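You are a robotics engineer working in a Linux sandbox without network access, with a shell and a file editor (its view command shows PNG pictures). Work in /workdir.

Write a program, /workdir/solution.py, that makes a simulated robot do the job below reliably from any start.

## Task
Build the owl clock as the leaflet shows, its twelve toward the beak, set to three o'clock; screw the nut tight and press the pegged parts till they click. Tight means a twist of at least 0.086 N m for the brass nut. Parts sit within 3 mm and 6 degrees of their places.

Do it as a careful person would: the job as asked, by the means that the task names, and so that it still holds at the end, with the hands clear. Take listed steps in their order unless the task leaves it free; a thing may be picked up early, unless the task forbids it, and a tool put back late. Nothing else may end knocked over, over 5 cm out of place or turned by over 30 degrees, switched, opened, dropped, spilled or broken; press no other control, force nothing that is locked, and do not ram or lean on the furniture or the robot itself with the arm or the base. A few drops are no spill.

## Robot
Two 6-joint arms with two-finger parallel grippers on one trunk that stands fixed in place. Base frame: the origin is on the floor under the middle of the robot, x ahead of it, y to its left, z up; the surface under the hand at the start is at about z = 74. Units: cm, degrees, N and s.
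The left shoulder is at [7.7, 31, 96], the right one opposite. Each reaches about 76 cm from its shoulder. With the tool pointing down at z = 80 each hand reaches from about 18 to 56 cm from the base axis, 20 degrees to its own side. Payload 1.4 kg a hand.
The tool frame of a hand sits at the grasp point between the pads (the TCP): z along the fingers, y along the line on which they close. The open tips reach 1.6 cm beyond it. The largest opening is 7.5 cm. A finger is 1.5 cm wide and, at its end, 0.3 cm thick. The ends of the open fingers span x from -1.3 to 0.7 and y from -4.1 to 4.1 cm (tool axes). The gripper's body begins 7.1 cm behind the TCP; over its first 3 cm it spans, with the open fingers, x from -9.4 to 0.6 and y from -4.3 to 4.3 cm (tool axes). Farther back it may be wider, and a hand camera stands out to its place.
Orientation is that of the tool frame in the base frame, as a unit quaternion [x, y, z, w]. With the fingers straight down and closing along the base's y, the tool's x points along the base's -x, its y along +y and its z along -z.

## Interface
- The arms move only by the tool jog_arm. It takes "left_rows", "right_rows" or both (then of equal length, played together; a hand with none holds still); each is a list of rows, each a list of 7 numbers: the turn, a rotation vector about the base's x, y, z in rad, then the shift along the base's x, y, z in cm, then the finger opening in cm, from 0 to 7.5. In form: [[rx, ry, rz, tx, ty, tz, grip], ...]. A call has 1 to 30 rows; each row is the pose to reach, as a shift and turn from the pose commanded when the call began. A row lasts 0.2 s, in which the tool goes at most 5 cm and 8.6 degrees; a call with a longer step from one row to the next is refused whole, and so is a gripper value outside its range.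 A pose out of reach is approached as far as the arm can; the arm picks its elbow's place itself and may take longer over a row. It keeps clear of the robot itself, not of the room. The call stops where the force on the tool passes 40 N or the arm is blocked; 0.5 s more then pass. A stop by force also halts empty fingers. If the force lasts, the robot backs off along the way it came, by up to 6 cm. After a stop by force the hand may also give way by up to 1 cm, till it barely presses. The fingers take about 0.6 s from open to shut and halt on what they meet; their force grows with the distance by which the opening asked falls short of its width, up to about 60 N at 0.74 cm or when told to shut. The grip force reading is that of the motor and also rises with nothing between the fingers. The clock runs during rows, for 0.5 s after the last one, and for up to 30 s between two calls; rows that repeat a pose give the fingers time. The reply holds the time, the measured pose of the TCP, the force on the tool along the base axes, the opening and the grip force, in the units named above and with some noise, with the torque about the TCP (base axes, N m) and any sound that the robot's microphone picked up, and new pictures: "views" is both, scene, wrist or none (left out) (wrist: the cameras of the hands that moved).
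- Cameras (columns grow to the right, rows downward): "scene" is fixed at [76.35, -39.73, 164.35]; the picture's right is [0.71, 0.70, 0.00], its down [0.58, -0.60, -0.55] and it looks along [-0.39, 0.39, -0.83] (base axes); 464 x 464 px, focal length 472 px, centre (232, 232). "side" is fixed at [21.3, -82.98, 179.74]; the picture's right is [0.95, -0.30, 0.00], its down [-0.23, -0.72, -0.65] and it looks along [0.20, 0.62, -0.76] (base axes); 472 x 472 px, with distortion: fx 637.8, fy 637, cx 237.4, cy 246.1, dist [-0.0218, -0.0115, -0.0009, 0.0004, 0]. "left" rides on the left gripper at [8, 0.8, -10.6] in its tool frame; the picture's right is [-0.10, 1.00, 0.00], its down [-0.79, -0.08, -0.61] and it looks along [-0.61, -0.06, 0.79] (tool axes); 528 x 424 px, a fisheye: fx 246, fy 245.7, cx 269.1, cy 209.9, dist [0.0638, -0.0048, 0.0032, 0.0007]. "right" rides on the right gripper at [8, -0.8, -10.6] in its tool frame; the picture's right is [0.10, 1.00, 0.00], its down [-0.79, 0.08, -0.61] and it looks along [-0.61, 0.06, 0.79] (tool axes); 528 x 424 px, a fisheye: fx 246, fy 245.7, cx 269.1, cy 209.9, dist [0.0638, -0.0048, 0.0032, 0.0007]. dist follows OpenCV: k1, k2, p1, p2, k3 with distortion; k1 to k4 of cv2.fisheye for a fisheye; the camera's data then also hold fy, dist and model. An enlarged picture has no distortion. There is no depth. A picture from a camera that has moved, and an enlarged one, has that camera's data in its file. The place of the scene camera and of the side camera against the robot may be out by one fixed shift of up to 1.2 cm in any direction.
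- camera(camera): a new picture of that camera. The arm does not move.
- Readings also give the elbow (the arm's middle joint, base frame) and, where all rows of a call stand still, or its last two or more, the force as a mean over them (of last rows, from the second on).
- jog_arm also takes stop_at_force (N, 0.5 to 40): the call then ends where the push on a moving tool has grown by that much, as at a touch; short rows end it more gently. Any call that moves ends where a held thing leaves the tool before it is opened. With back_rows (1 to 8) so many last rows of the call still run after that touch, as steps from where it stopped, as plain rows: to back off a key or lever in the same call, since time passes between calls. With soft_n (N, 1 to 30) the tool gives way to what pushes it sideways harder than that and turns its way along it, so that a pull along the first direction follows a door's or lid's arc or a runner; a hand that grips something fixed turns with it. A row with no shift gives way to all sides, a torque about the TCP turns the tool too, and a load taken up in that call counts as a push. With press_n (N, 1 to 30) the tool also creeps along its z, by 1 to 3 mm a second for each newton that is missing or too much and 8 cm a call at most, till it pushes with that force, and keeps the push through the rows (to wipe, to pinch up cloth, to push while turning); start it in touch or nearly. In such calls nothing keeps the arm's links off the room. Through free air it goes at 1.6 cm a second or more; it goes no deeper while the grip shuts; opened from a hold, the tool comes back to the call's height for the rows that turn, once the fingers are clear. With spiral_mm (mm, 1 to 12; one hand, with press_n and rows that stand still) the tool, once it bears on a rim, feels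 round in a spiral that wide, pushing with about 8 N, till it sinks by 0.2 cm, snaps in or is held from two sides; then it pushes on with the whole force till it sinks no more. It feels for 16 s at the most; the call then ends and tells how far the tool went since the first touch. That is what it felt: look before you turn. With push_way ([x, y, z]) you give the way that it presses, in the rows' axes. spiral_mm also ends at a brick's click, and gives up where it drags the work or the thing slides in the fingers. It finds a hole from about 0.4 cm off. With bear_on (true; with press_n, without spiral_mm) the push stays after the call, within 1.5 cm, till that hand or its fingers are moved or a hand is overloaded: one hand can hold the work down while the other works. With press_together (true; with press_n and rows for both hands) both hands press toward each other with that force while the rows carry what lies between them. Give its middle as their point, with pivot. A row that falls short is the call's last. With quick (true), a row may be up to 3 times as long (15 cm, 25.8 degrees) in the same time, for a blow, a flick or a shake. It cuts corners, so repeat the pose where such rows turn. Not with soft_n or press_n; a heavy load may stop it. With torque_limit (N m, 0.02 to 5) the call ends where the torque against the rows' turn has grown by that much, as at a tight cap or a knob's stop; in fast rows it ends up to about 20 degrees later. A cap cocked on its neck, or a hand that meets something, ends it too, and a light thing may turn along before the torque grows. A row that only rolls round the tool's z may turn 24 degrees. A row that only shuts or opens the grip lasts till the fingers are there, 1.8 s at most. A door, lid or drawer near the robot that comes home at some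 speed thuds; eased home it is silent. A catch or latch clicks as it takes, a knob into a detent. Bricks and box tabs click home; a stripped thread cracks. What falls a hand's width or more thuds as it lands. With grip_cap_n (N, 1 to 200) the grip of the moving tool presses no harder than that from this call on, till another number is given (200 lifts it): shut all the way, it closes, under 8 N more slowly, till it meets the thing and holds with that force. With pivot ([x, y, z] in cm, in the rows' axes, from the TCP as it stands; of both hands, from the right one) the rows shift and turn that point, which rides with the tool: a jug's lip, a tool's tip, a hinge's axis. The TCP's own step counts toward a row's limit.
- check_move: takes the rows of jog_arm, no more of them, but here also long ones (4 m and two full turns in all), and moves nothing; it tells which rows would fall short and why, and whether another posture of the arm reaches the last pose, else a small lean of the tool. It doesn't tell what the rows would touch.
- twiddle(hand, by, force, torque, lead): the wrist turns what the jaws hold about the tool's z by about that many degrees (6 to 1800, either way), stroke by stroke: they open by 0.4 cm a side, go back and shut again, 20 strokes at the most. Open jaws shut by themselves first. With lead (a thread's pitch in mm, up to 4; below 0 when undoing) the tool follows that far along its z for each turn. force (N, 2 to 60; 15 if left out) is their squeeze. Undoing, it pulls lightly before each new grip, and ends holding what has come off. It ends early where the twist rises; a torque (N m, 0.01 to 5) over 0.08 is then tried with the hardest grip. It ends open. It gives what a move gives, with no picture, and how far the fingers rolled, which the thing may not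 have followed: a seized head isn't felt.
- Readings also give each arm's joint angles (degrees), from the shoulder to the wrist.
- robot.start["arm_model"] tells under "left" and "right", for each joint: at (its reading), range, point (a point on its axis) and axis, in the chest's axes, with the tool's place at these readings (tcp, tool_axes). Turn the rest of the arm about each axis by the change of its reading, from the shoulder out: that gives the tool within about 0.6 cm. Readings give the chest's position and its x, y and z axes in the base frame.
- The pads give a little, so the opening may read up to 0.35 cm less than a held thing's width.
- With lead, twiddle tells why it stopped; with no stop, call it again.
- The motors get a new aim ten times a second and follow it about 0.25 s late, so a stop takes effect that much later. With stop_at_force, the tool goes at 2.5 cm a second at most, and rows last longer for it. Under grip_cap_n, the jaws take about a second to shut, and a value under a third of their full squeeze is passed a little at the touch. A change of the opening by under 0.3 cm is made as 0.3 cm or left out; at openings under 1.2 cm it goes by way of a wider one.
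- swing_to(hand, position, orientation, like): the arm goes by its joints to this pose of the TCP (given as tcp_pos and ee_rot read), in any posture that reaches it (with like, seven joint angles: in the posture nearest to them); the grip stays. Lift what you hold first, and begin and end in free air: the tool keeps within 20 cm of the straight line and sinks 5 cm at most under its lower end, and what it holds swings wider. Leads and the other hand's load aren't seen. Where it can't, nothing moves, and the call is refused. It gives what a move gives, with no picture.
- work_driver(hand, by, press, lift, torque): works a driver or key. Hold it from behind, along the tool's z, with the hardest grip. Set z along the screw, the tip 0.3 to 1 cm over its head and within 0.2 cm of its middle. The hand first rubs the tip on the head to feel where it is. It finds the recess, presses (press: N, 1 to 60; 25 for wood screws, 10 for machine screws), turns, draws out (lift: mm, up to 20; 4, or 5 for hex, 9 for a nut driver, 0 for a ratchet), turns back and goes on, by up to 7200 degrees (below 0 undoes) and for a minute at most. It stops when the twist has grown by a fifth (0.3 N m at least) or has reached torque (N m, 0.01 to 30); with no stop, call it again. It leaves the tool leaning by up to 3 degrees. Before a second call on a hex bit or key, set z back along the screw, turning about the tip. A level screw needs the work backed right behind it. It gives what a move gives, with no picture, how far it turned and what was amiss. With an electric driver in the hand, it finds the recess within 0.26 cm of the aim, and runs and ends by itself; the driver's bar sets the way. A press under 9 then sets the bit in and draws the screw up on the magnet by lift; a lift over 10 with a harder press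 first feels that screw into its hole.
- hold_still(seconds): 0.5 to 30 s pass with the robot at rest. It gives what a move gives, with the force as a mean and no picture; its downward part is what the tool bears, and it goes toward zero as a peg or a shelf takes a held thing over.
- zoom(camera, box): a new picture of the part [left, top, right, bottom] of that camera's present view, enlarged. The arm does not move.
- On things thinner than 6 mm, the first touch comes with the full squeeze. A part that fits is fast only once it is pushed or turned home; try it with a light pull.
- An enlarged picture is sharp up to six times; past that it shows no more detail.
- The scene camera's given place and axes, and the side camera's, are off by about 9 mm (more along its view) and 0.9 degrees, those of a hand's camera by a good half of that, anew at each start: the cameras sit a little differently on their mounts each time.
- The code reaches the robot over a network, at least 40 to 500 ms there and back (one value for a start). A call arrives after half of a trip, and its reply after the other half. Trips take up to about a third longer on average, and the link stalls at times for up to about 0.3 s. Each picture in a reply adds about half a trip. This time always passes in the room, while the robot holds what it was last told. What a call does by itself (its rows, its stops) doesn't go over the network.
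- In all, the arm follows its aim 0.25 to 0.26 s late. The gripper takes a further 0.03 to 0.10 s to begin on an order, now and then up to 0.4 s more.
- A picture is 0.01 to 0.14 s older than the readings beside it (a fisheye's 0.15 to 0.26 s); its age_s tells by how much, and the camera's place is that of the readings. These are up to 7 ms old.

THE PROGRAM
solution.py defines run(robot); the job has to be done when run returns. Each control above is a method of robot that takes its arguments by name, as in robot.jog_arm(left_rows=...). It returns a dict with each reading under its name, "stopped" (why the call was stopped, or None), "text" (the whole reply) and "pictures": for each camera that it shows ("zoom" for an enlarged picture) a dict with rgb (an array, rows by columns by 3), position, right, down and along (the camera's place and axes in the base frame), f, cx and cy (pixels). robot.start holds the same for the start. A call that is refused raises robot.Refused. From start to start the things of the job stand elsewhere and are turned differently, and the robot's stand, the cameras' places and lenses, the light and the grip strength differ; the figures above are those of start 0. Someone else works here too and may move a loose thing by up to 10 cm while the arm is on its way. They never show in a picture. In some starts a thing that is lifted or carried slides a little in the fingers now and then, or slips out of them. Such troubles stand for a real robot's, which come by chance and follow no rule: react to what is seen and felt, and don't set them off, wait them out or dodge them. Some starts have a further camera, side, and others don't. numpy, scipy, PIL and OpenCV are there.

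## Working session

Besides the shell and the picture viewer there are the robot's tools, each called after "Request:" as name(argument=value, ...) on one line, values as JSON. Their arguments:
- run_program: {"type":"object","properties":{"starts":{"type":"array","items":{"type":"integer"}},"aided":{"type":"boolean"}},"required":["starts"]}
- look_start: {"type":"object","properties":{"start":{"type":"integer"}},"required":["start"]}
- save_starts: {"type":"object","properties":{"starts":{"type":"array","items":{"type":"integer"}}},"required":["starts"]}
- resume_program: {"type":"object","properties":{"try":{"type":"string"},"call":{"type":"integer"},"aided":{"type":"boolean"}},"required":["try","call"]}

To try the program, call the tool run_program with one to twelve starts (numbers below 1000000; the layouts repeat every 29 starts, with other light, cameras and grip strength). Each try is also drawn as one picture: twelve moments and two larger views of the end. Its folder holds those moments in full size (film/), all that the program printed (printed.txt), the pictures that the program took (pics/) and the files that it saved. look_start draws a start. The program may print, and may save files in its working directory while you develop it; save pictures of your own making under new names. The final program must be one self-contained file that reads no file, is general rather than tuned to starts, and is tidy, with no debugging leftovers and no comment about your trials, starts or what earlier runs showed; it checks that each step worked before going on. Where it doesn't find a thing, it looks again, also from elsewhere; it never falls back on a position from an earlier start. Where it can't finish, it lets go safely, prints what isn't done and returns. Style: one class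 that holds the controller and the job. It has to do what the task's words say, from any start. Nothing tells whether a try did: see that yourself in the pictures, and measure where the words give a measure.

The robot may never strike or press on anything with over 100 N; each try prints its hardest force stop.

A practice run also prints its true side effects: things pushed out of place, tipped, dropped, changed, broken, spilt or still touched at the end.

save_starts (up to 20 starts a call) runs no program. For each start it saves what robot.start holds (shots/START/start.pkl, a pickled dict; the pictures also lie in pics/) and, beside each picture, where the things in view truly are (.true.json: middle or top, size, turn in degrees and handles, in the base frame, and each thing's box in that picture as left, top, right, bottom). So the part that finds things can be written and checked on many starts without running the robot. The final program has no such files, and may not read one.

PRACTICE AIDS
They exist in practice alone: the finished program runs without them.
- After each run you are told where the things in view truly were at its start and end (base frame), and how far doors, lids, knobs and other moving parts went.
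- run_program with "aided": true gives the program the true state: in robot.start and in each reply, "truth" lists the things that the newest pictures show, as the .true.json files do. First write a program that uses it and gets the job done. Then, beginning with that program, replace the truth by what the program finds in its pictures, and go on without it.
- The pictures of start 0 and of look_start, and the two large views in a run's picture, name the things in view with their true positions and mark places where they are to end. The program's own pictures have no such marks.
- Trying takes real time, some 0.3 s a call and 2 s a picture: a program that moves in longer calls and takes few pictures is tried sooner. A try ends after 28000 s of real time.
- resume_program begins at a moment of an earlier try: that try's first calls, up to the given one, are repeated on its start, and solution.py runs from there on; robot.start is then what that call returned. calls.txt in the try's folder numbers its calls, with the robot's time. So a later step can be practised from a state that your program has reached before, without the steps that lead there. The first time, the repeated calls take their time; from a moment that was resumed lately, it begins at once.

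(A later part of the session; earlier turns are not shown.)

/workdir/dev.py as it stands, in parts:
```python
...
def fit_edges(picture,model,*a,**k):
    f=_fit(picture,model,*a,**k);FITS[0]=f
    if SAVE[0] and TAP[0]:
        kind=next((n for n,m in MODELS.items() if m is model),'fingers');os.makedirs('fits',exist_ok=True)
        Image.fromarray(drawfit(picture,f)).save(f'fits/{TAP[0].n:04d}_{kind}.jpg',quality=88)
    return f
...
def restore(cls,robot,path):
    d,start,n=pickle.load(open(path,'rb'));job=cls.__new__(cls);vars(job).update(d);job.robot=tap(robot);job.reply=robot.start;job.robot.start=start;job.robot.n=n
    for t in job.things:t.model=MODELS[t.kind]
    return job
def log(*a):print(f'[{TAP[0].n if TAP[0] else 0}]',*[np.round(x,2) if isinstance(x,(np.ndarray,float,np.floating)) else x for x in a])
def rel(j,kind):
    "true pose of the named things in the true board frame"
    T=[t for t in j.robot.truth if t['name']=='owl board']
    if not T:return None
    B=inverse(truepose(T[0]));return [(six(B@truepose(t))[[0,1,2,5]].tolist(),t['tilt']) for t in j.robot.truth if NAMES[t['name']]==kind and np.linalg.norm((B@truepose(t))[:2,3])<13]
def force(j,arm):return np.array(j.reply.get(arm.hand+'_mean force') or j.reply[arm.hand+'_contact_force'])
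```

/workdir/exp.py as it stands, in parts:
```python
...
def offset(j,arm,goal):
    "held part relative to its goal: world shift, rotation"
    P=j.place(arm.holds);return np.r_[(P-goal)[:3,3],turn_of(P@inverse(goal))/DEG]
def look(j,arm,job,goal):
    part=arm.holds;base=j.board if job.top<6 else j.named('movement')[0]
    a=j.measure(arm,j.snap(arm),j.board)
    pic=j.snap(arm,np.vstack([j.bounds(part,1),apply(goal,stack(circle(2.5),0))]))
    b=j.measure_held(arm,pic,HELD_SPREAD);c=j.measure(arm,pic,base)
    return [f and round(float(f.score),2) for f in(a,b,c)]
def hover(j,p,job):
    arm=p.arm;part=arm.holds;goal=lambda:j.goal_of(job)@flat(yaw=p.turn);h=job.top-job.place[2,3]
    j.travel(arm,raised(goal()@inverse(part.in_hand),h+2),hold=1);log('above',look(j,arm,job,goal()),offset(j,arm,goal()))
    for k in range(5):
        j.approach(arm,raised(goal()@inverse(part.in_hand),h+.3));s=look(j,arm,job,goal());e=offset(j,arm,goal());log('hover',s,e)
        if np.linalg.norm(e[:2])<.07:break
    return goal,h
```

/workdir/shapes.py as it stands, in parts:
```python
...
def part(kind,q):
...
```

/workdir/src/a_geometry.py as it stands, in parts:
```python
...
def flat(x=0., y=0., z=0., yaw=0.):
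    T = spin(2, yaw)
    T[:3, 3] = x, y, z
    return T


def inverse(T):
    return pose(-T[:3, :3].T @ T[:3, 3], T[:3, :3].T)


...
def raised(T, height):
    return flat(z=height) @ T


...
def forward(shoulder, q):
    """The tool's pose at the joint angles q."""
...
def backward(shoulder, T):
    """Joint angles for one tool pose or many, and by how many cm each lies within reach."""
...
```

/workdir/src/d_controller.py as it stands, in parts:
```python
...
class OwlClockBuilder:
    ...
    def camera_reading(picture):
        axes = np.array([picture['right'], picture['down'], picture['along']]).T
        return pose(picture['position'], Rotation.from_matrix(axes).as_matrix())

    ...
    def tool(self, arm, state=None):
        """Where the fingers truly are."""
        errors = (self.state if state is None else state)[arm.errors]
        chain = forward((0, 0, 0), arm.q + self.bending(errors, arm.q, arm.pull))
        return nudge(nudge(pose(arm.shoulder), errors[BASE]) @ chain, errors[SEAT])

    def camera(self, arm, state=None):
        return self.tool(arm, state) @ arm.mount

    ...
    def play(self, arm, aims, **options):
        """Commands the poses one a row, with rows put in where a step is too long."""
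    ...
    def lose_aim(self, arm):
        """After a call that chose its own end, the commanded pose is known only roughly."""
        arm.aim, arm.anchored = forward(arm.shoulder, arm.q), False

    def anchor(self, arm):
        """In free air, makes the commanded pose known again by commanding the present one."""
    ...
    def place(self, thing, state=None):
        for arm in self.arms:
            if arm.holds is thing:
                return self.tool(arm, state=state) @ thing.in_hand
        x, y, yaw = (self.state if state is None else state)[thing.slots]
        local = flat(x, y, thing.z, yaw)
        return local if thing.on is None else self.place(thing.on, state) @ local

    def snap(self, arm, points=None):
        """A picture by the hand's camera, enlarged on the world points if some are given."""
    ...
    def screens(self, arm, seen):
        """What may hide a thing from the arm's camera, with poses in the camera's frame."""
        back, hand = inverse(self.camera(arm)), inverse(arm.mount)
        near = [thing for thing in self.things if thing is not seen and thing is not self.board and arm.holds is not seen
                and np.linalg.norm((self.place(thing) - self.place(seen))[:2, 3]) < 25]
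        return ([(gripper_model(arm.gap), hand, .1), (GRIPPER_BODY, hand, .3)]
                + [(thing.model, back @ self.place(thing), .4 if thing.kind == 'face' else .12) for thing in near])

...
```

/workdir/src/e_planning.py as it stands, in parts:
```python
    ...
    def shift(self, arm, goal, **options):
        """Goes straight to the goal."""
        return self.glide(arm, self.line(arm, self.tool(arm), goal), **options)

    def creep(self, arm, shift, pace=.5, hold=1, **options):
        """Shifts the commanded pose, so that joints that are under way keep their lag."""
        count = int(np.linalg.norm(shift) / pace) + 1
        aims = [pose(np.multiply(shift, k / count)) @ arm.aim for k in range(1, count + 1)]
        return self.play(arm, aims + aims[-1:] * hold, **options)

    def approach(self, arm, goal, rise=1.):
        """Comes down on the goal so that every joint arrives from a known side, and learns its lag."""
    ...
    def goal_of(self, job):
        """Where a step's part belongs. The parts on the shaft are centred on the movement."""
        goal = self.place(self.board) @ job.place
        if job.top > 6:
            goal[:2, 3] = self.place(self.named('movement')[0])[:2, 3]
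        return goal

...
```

```bash
cd /workdir && head -24 $(ls -d runs/* | tail -1)/printed.txt | cut -c1-220
```

```text
checkpoint cal call 50
[50] plan wing right 90.0 8.0 0.09 None
[56] pick hover [ 0.08  0.17 -1.31]
[57] pick at [ 0.1  -0.12 -0.07 -0.03  0.22 -0.08]
[58] gap 3.44 3.53 29.3
[59] in hand [-0.    0.19  0.02 -0.03 -0.02 -0.31]
[61] lifted [-0.    0.19  0.01  0.52 -0.44 -0.38] 0.8
checkpoint held call 61
[64] above [0.95, 0.79, 1.0] [-0.03 -0.08  2.88 -0.02  0.51  0.4 ]
[68] hover [0.99, 0.7, 0.98] [-0.11 -0.29  0.96 -0.22  0.51  0.01]
[72] hover [0.98, 0.68, 0.92] [ 0.14 -0.19  1.27  0.26  0.08 -0.1 ]
[76] hover [0.99, 0.67, 0.95] [ 0.02 -0.17  0.94 -0.31 -0.   -0.29]
[80] hover [0.97, 0.68, 0.9] [ 0.18 -0.07  1.53  0.36 -0.17 -0.25]
[84] hover [0.97, 0.67, 0.94] [ 0.19  0.02  1.15 -0.21  0.1  -0.08]
checkpoint hover call 84
[85] down [ 0.17  0.1   0.9  -0.11 -0.02  0.02] [0.29 0.49 6.08] [ 0.2   1.61  1.81 -1.91  0.81  0.5 ]
[87] [0.97, 0.67, 0.94] [ 0.19  0.04  0.92 -0.12  0.03 -0.05] [([8.75, 0.89, 2.1, 0.0], 0)]
[88] down [ 0.17  0.09  0.89 -0.04  0.04  0.01] [-0.39  0.63  7.68] [ 0.18  2.13  1.97 -2.57  0.72  0.5 ]
[89] down [ 0.17  0.1   0.86 -0.05  0.05  0.01] [ 1.7   1.89 10.3 ] [ 0.19  2.61  2.19 -3.27  0.72  0.5 ]
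[91] [0.97, 0.67, 0.94] [ 0.2   0.04  0.9  -0.04  0.03 -0.04] [([8.75, 0.89, 2.1, 0.0], 0)]
[92] down [ 0.22  0.03  0.9  -0.03  0.01 -0.05] [ 1.03  1.25 11.7 ] [ 0.14  3.19  2.28 -3.96  0.73  0.49]
[93] down [ 0.21  0.04  0.88  0.04  0.07 -0.07] [ 3.08  3.04 13.81] [ 0.12  3.76  2.36 -4.59  0.64  0.49]
[95] [0.97, 0.67, 0.96] [ 0.19  0.03  0.89  0.1   0.02 -0.03] [([8.75, 0.89, 2.1, 0.0], 0)]
[96] down [ 0.21  0.06  0.88  0.13  0.03 -0.05] [ 2.13  1.63 15.15] [ 0.14  4.32  2.42 -5.2   0.63  0.49]
```

```bash
cd /workdir
cat >> exp.py <<'E'
def wiggle(j,arm,a0=1.2,a1=3.2,n=29,per=7):
    q=backward(arm.shoulder,arm.aim)[0];k=np.arange(n);a=np.linspace(a0,a1,n)*DEG
    return j.play(arm,[forward(arm.shoulder,q+[0,0,0,r*np.cos(t),r*np.sin(t),0]) for r,t in zip(a,k*2*np.pi/per)]+[arm.aim])
E
cat > solution.py <<'E'
import sys
sys.path.insert(0,'/workdir')
from exp import *
def run(robot):
    j=restore(OwlClockBuilder,robot,'/workdir/runs/013_start0/hover.pkl');p=j.p;arm=p.arm;job=j.steps[0];part=arm.holds;SAVE[0]=False
    goal=lambda:j.goal_of(job);h=.9;rng=np.random.default_rng(0)
    for k in range(14):
        j.anchor(arm);d=rng.uniform(-.2,.2,2)
        j.approach(arm,flat(*d)@raised(goal()@inverse(part.in_hand),h+.5));look(j,arm,job,goal());e0=offset(j,arm,goal())
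        j.creep(arm,[0,0,-e0[2]-.1]);e1=offset(j,arm,goal())
        if k%2:wiggle(j,arm)
        else:j.play(arm,[arm.aim]*2,press_n=8,spiral_mm=5);j.lose_aim(arm)
        look(j,arm,job,goal());log('wiggle' if k%2 else 'spiral',d,e0[[0,1,2,5]],e1[:3],offset(j,arm,goal()),force(j,arm)[2],rel(j,'wing'))
        j.shift(arm,raised(j.tool(arm),2.),speed=1)
E
```

```text
(no output)
```

Request:
resume_program(try="013_start0", call=84, aided=true)

```text
start 0: the program ran to its end; ended at 445 s after 133 calls; force stops 0; side effects: owl wing1 is still touched; picture: runs/014_start0/film.png
truly, at the start (base frame, cm): owl board middle [42.3, 11.5, 75.4], turned -82.0 degrees; clock face middle [35.6, 58.2, 74.7], turned -36.0 degrees; eye disc middle [43.1, -7.9, 74.4], turned 108.0 degrees; eye disc middle [34.0, -17.5, 74.4], turned -165.0 degrees; clock movement middle [32.5, 40.9, 76.6], turned -1.0 degrees; brass nut middle [41.3, 44.9, 74.4], turned 159.0 degrees; hour hand middle [64.0, 26.0, 74.4], turned -113.0 degrees; minute hand middle [41.4, 31.7, 74.4], turned 53.0 degrees; centre cap middle [53.8, 44.8, 74.5], turned -7.0 degrees; owl wing middle [54.6, -8.1, 74.4], turned -112.0 degrees; owl pupil middle [64.0, -11.4, 74.7], turned 104.0 degrees; owl foot middle [60.0, -19.7, 74.5], turned 34.0 degrees; owl wing middle [46.9, -17.6, 74.4], turned -60.0 degrees; owl pupil middle [63.0, 5.2, 74.7], turned -121.0 degrees; owl foot middle [53.1, -27.2, 74.5], turned -144.0 degrees; owl beak middle [38.1, -36.2, 74.6], turned 2.0 degrees
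truly, at the end (base frame, cm): owl board middle [42.2, 11.5, 75.4], turned -83.0 degrees; clock face middle [35.6, 58.2, 74.7], turned -36.0 degrees; eye disc middle [43.1, -7.9, 74.4], turned 108.0 degrees; eye disc middle [34.0, -17.5, 74.4], turned -165.0 degrees; clock movement middle [32.5, 40.9, 76.6], turned -1.0 degrees; brass nut middle [41.3, 44.9, 74.4], turned 159.0 degrees; hour hand middle [64.0, 26.0, 74.4], turned -113.0 degrees; minute hand middle [41.4, 31.7, 74.4], turned 53.0 degrees; centre cap middle [53.8, 44.8, 74.5], turned -7.0 degrees; owl wing middle [54.6, -8.1, 74.4], turned -112.0 degrees; owl pupil middle [64.0, -11.4, 74.7], turned 104.0 degrees; owl foot middle [60.0, -19.7, 74.5], turned 34.0 degrees; owl wing middle [39.2, 2.3, 77.5], turned -82.0 degrees; owl pupil middle [63.0, 5.2, 74.7], turned -121.0 degrees; owl foot middle [53.1, -27.2, 74.5], turned -144.0 degrees; owl beak middle [38.1, -36.2, 74.6], turned 2.0 degrees
 -0.08]
[92] spiral [ 0.05 -0.09] [ 0.26 -0.16  1.39 -0.22] [ 0.23 -0.04  0.9 ] [ 0.33 -0.13  0.89  2.08  0.14  0.72] 10.47 [([8.95, 0.97, 2.0, 1.0], 2)]
[102] wiggle [-0.18 -0.19] [-0.56  0.09  1.45  0.26] [-0.5   0.14  0.89] [-0.5   0.11  0.92  1.15  0.25  0.6 ] 7.5 [([8.54, 0.22, 2.1, 1.0], 1)]
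   [109 jog_arm] None | the right tool went since the first touch: [0.01, -0.05, -0.08]
[111] spiral [0.13 0.17] [ 0.21  0.02  1.33 -0.21] [0.27 0.07 0.9 ] [0.28 0.08 0.89 1.73 0.05 0.49] 10.43 [([8.76, 0.99, 2.1, 0.0], 2)]
[121] wiggle [0.04 0.09] [-0.1   0.16  1.2   0.13] [0.03 0.25 0.92] [0.   0.24 0.92 0.45 0.31 0.57] 6.4 [([8.52, 0.72, 2.1, 0.0], 1)]
   [128 jog_arm] None | the right tool went since the first touch: [0.01, -0.04, -0.08]
[130] spiral [0.02 0.17] [ 0.2   0.16  1.43 -0.04] [0.2  0.24 0.89] [0.26 0.21 0.91 1.54 0.06 0.63] 10.47 [([8.65, 1.01, 2.1, 1.0], 2)]
[140] wiggle [ 0.13 -0.2 ] [-0.12 -0.27  1.44  0.13] [-0.02 -0.15  0.87] [-0.01 -0.19  0.9   0.38  0.17  0.4 ] 8.2 [([9.02, 0.66, 2.1, 0.0], 0)]
   [147 jog_arm] None | the right tool went since the first touch: [0.02, -0.05, -0.1]
[149] spiral [ 0.14 -0.19] [ 0.39 -0.27  1.03 -0.14] [ 0.38 -0.16  0.91] [ 0.45 -0.21  0.88  2.08  0.11  0.34] 10.41 [([9.17, 1.04, 2.0, 0.0], 2)]
[159] wiggle [ 0.09 -0.13] [-0.05 -0.18  1.51 -0.1 ] [ 0.03 -0.03  0.38] [ 0.02 -0.04  0.41  0.91  0.59  0.41] 6.2 [([8.92, 0.67, 1.5, 0.0], 1)]
   [166 jog_arm] None | the right tool went since the first touch: [0.01, -0.04, -0.05]
[168] spiral [0.15 0.02] [ 0.22 -0.03  1.54 -0.32] [ 0.22 -0.08  0.87] [ 0.2  -0.07  0.9   1.14  0.04  0.47] 10.53 [([8.85, 0.88, 2.1, 0.0], 1)]
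[178] wiggle [-0.08 -0.03] [-0.2   0.05  1.26  0.13] [0.01 0.01 0.49] [-0.04  0.01  0.49  0.52  0.57  0.33] 6.3 [([8.82, 0.68, 1.6, 0.0], 1)]
   [185 jog_arm] None | the right tool went since the first touch: [-0.03, -0.01, 0.07]
[187] spiral [-0.19 -0.15] [-0.09 -0.08  1.35  0.  ] [-0.07 -0.03  0.44] [-0.05  0.    0.54  2.2  -1.99  0.95] 10.39 [([8.69, 0.6, 1.4, 1.0], 3)]
[197] wiggle [0.07 0.06] [-0.11  0.04  1.16  0.23] [-0.01  0.15  0.91] [0.04 0.13 0.94 0.77 0.11 0.74] 8.3 [([8.68, 0.86, 2.1, 1.0], 1)]
   [204 jog_arm] None | the right tool went since the first touch: [0.01, 0.01, -0.04]
[206] spiral [ 0.05 -0.05] [0.1  0.04 1.51 0.11] [0.18 0.11 0.91] [0.27 0.12 0.9  0.72 0.37 0.37] 10.41 [([8.69, 0.96, 2.1, 1.0], 1)]
[216] wiggle [0.2  0.19] [0.13 0.27 1.05 0.17] [0.3  0.44 0.89] [0.3  0.42 0.92 0.56 0.21 0.26] 7.6 [([8.4, 1.1, 2.1, 1.0], 1)]
```

```bash
cd /workdir
cat > solution.py <<'E'
import sys
sys.path.insert(0,'/workdir')
from exp import *
def run(robot):
    j=restore(OwlClockBuilder,robot,'/workdir/runs/013_start0/hover.pkl');p=j.p;arm=p.arm;job=j.steps[0];part=arm.holds;SAVE[0]=False
    rng=np.random.default_rng(0);j.creep(arm,[0,0,3.5]);j.creep(arm,[0,0,-2.5],pace=.3)
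    F=lambda q:forward(arm.shoulder,q);aq=lambda:backward(arm.shoulder,arm.aim)[0]
    q0=arm.q.copy();base=q0+.6*(aq()-q0);j.play(arm,[F(base)]);q0=arm.q.copy();print((base-q0)/DEG)
    for k,band,sg in((3,.8,-1),(2,1.1,1),(0,.5,1),(4,.75,1)):
        for name,prof in(('step',[-2.3,-2.3,1,1,1]),('ramp',[-2.5,-2.5,0,.5,.8,1,1,1]),('far',[-3.5,-3.5,0,1,1,1])):
            E=[]
            for n in range(6):
                t=q0[k]+rng.uniform(-.2,.2)*DEG;A=[]
                for s in prof:q=base.copy();q[k]=t+sg*s*band*DEG;A.append(F(q))
                j.play(arm,A);e=(arm.q-q0)/DEG;e[k]=(arm.q[k]-t)/DEG;E.append(e)
            E=np.array(E);print(k,name,E[:,k].round(2),'std',E.std(0).round(2),'last',E[-1].round(2))
    # backlash: j1 lead up and down with looks
    B=j.board;q1=arm.q.copy();o=None;out=[]
    for lead in(1.2,.3,0,-.3,-.6,-.8,-1.0,-1.2,-.3,0,.3,.6,.8,1.,1.2):
        q=base.copy();q[0]=q1[0]+lead*DEG;j.play(arm,[F(q)]*2);pic=j.snap(arm)
        f=fit_edges(pic,B.model,inverse(j.camera(arm))@j.place(B),np.diag([.5,.5,.5,.02,.02,.02])**2,j.screens(arm,B));c=(j.place(B)@inverse(f.pose))[:3,3]-arm.shoulder;r=j.camera_reading(pic)[:3,3]-arm.shoulder
        v=-np.array([np.arctan2(c[1],c[0]),np.arctan2(r[1],r[0])])/DEG;o=v if o is None else o;out.append((lead,*(v-o).round(2).tolist()))
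    print(out)
E
```

```text
(no output)
```

Request:
resume_program(try="013_start0", call=84, aided=false)

```text
start 0: the program ran to its end; ended at 325 s after 105 calls; force stops 0; side effects: owl wing1 is still touched; picture: runs/015_start0/film.png
truly, at the start (base frame, cm): owl board middle [42.3, 11.5, 75.4], turned -82.0 degrees; clock face middle [35.6, 58.2, 74.7], turned -36.0 degrees; eye disc middle [43.1, -7.9, 74.4], turned 108.0 degrees; eye disc middle [34.0, -17.5, 74.4], turned -165.0 degrees; clock movement middle [32.5, 40.9, 76.6], turned -1.0 degrees; brass nut middle [41.3, 44.9, 74.4], turned 159.0 degrees; hour hand middle [64.0, 26.0, 74.4], turned -113.0 degrees; minute hand middle [41.4, 31.7, 74.4], turned 53.0 degrees; centre cap middle [53.8, 44.8, 74.5], turned -7.0 degrees; owl wing middle [54.6, -8.1, 74.4], turned -112.0 degrees; owl pupil middle [64.0, -11.4, 74.7], turned 104.0 degrees; owl foot middle [60.0, -19.7, 74.5], turned 34.0 degrees; owl wing middle [46.9, -17.6, 74.4], turned -60.0 degrees; owl pupil middle [63.0, 5.2, 74.7], turned -121.0 degrees; owl foot middle [53.1, -27.2, 74.5], turned -144.0 degrees; owl beak middle [38.1, -36.2, 74.6], turned 2.0 degrees
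truly, at the end (base frame, cm): owl board middle [42.3, 11.5, 75.4], turned -82.0 degrees; clock face middle [35.6, 58.2, 74.7], turned -36.0 degrees; eye disc middle [43.1, -7.9, 74.4], turned 108.0 degrees; eye disc middle [34.0, -17.5, 74.4], turned -165.0 degrees; clock movement middle [32.5, 40.9, 76.6], turned -1.0 degrees; brass nut middle [41.3, 44.9, 74.4], turned 159.0 degrees; hour hand middle [64.0, 26.0, 74.4], turned -113.0 degrees; minute hand middle [41.4, 31.7, 74.4], turned 53.0 degrees; centre cap middle [53.8, 44.8, 74.5], turned -7.0 degrees; owl wing middle [54.6, -8.1, 74.4], turned -112.0 degrees; owl pupil middle [64.0, -11.4, 74.7], turned 104.0 degrees; owl foot middle [60.0, -19.7, 74.5], turned 34.0 degrees; owl wing middle [39.6, 1.4, 76.6], turned -82.0 degrees; owl pupil middle [63.0, 5.2, 74.7], turned -121.0 degrees; owl foot middle [53.1, -27.2, 74.5], turned -144.0 degrees; owl beak middle [38.1, -36.2, 74.6], turned 2.0 degrees
[ 0.11   0.026  0.662 -0.554  0.492  0.297]
3 step [-0.08 -0.15  0.27  0.29 -0.03 -0.06] std [0.03 0.   0.08 0.17 0.05 0.05] last [ 0.08 -0.02  0.3  -0.06  0.07  0.11]
3 ramp [ 0.01 -0.06  0.04 -0.04  0.5   0.29] std [0.03 0.02 0.05 0.2  0.01 0.  ] last [ 0.06 -0.03  0.28  0.29  0.08  0.1 ]
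3 far [ 0.57  0.09  0.3  -0.05  0.64  0.09] std [0.03 0.04 0.07 0.26 0.04 0.04] last [ 0.16 -0.13  0.49  0.09  0.18  0.21]
2 step [0.69 0.01 0.75 0.64 0.61 0.63] std [0.04 0.03 0.25 0.06 0.01 0.  ] last [ 0.06 -0.16  0.63 -0.78  0.18  0.11]
2 ramp [0.71 0.73 0.6  0.61 0.79 0.8 ] std [0.03 0.03 0.08 0.1  0.01 0.  ] last [ 0.13 -0.24  0.8  -0.62  0.19  0.1 ]
2 far [ 0.34  0.72  0.25 -0.35  0.99  1.05] std [0.06 0.03 0.49 0.19 0.05 0.03] last [ 0.24 -0.28  1.05 -0.98  0.29  0.1 ]
0 step [0.23 0.03 0.03 0.29 0.02 0.17] std [0.11 0.02 0.01 0.02 0.05 0.04] last [ 0.17 -0.25  0.96 -0.91  0.3   0.2 ]
0 ramp [-0.14  0.05 -0.04  0.14  0.04  0.01] std [0.08 0.   0.   0.   0.07 0.04] last [ 0.01 -0.26  0.99 -0.78  0.38  0.21]
0 far [ 0.01  0.26  0.03  0.22 -0.05  0.18] std [0.12 0.04 0.03 0.02 0.23 0.04] last [ 0.18 -0.35  1.08 -0.79 -0.1   0.2 ]
4 step [-0.06 -0.07  0.1   0.07 -0.09 -0.02] std [0.02 0.01 0.01 0.01 0.07 0.  ] last [-0.   -0.33  1.08 -0.8  -0.02  0.2 ]
4 ramp [-0.06  0.02  0.06 -0.04 -0.03 -0.07] std [0.01 0.   0.   0.   0.05 0.  ] last [ 0.02 -0.34  1.08 -0.8  -0.07  0.2 ]
4 far [-0.08 -0.09  0.06  0.14 -0.14  0.14] std [0.03 0.02 0.04 0.01 0.11 0.  ] last [-0.02 -0.37  1.19 -0.77  0.14  0.2 ]
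[(1.2, 0.0, 0.0), (0.3, 0.01, -0.24), (0, 0.01, -0.36), (-0.3, -0.01, -0.41), (-0.6, -0.53, -0.89), (-0.8, -0.67, -1.05), (-1.0, -0.71, -1.1), (-1.2, -1.04, -1.39), (-0.3, -1.04, -1.05), (0, -0.96, -0.97), (0.3, -0.9, -0.9), (0.6, -0.35, -0.35), (0.8, -0.33, -0.33), (1.0, -0.14, -0.15), (1.2, 0.27, 0.25)]
```

```bash
cd /workdir && ls && wc -l src/*.py dev.py exp.py && cat src/a_geometry.py
```

```text
__pycache__
dev.py
exp.py
kin.py
lay.py
m1.py
m10.py
m11.py
m12.py
m13.py
m14.py
m15.py
m2.py
m3.py
m4.py
m5.py
m6.py
m7.py
m8.py
m9.py
mont.py
pics
runs
shapes.py
shots
solution.py
src
start0
t1.py
t2.py
tmp
vis.py
  123 src/a_geometry.py
  122 src/b_models.py
  204 src/c_pictures.py
   58 src/c_task.py
  320 src/d_controller.py
  175 src/e_planning.py
   60 src/f_skills.py
   57 dev.py
   41 exp.py
 1160 total
"""Builds the owl clock with two soft arms, guided by the hand cameras.

Every thing has a small model made of convex solids. Fitting a model's edges to a picture gives
its pose; a Kalman filter joins these fits into the places of the things and the errors of the
arms. Units: cm, rad and N, unless a name says degrees.
"""
import itertools
from types import SimpleNamespace as Record

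import cv2
import numpy as np
from scipy.spatial import ConvexHull
from scipy.spatial.transform import Rotation

DEG = np.pi / 180
TABLE = 74.0
HANDS = ('left', 'right')


# ------------------------------------------------------------------ poses

def unit(v):
    return v / (np.linalg.norm(v, axis=-1, keepdims=True) + 1e-12)


def wrap(angle):
    return (angle + np.pi) % (2 * np.pi) - np.pi


def pose(shift=(0, 0, 0), turn=(0, 0, 0)):
    """A 4x4 pose from a shift and a rotation vector or matrix."""
    turn = np.asarray(turn, float)
    T = np.eye(4)
    T[:3, :3] = turn if turn.ndim == 2 else cv2.Rodrigues(turn)[0]
    T[:3, 3] = shift
    return T


def spin(axis, angle):
    """Poses that turn about the x (0), y (1) or z (2) axis; the angle may be an array."""
    i, j = (axis + 1) % 3, (axis + 2) % 3
    T = np.zeros(np.shape(angle) + (4, 4)) + np.eye(4)
    T[..., i, i] = T[..., j, j] = np.cos(angle)
    T[..., j, i] = np.sin(angle)
    T[..., i, j] = -T[..., j, i]
    return T


def flat(x=0., y=0., z=0., yaw=0.):
    T = spin(2, yaw)
    T[:3, 3] = x, y, z
    return T


def inverse(T):
    return pose(-T[:3, :3].T @ T[:3, 3], T[:3, :3].T)


def apply(T, points):
    return np.asarray(points, float) @ T[:3, :3].T + T[:3, 3]


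def turn_of(R):
    return Rotation.from_matrix(R[:3, :3]).as_rotvec()


def yaw_of(T):
    return np.arctan2(T[1, 0], T[0, 0])


def nudge(T, step):
    """T moved by a shift and a turn given in its own axes."""
    return T @ pose(step[:3], step[3:])


def step_between(A, B):
    """The step with which nudge takes A to B."""
    D = inverse(A) @ B
    return np.r_[D[:3, 3], turn_of(D)]


def raised(T, height):
    return flat(z=height) @ T


# ------------------------------------------------------------------ the arm's geometry

DOWN = np.diag([-1., 1, -1, 1])
SHOULDER_OFFSET, UPPER_ARM, FOREARM, ELBOW_BEND, WRIST_LINK = 2.0, 26.4, 25.224, 13.761 * DEG, 7.4
WRIST_IN_TOOL = np.array([-4.4, 0, -16.63])


def forward(shoulder, q):
    """The tool's pose at the joint angles q."""
    pitch = np.cumsum(q[1:4]) - [0, ELBOW_BEND, 0]
    links = np.array([UPPER_ARM, FOREARM, WRIST_LINK])
    T = spin(1, pitch[2] - np.pi) @ spin(0, q[4] - np.pi / 2) @ spin(2, q[5]) @ DOWN
    T[:3, 3] = [SHOULDER_OFFSET + links @ np.sin(pitch), 0, links @ np.cos(pitch)] - T[:3, :3] @ WRIST_IN_TOOL
    return flat(*shoulder, -q[0]) @ T


def backward(shoulder, T):
    """Joint angles for one tool pose or many, and by how many cm each lies within reach."""
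    wrist = T[..., :3, 3] + T[..., :3, :3] @ WRIST_IN_TOOL - shoulder
    q1 = -np.arctan2(wrist[..., 1], wrist[..., 0])
    M = spin(2, q1) @ T @ DOWN
    pitch = np.pi + np.arctan2(M[..., 0, 2], M[..., 2, 2])
    q5 = np.pi / 2 - np.arcsin(np.clip(M[..., 1, 2], -1, 1))
    q6 = np.arctan2(M[..., 1, 0], M[..., 1, 1])
    out = np.hypot(wrist[..., 0], wrist[..., 1]) - SHOULDER_OFFSET - WRIST_LINK * np.sin(pitch)
    up = wrist[..., 2] - WRIST_LINK * np.cos(pitch)
    span = np.hypot(out, up)
    bend = np.arccos(np.clip((span ** 2 - UPPER_ARM ** 2 - FOREARM ** 2) / (2 * UPPER_ARM * FOREARM), -1, .999))
    q2 = np.arctan2(out, up) - np.arctan2(FOREARM * np.sin(bend), UPPER_ARM + FOREARM * np.cos(bend))
    q3 = bend + ELBOW_BEND
    return np.stack([q1, q2, q3, pitch - q2 - q3, q5, q6], -1), UPPER_ARM + FOREARM - span


def upright(x, y, z, yaw=0., lean=0.):
    """A tool pose pointing down, its fingers leaning forward in the direction yaw."""
    return flat(x, y, z, yaw) @ spin(1, -lean) @ DOWN
```

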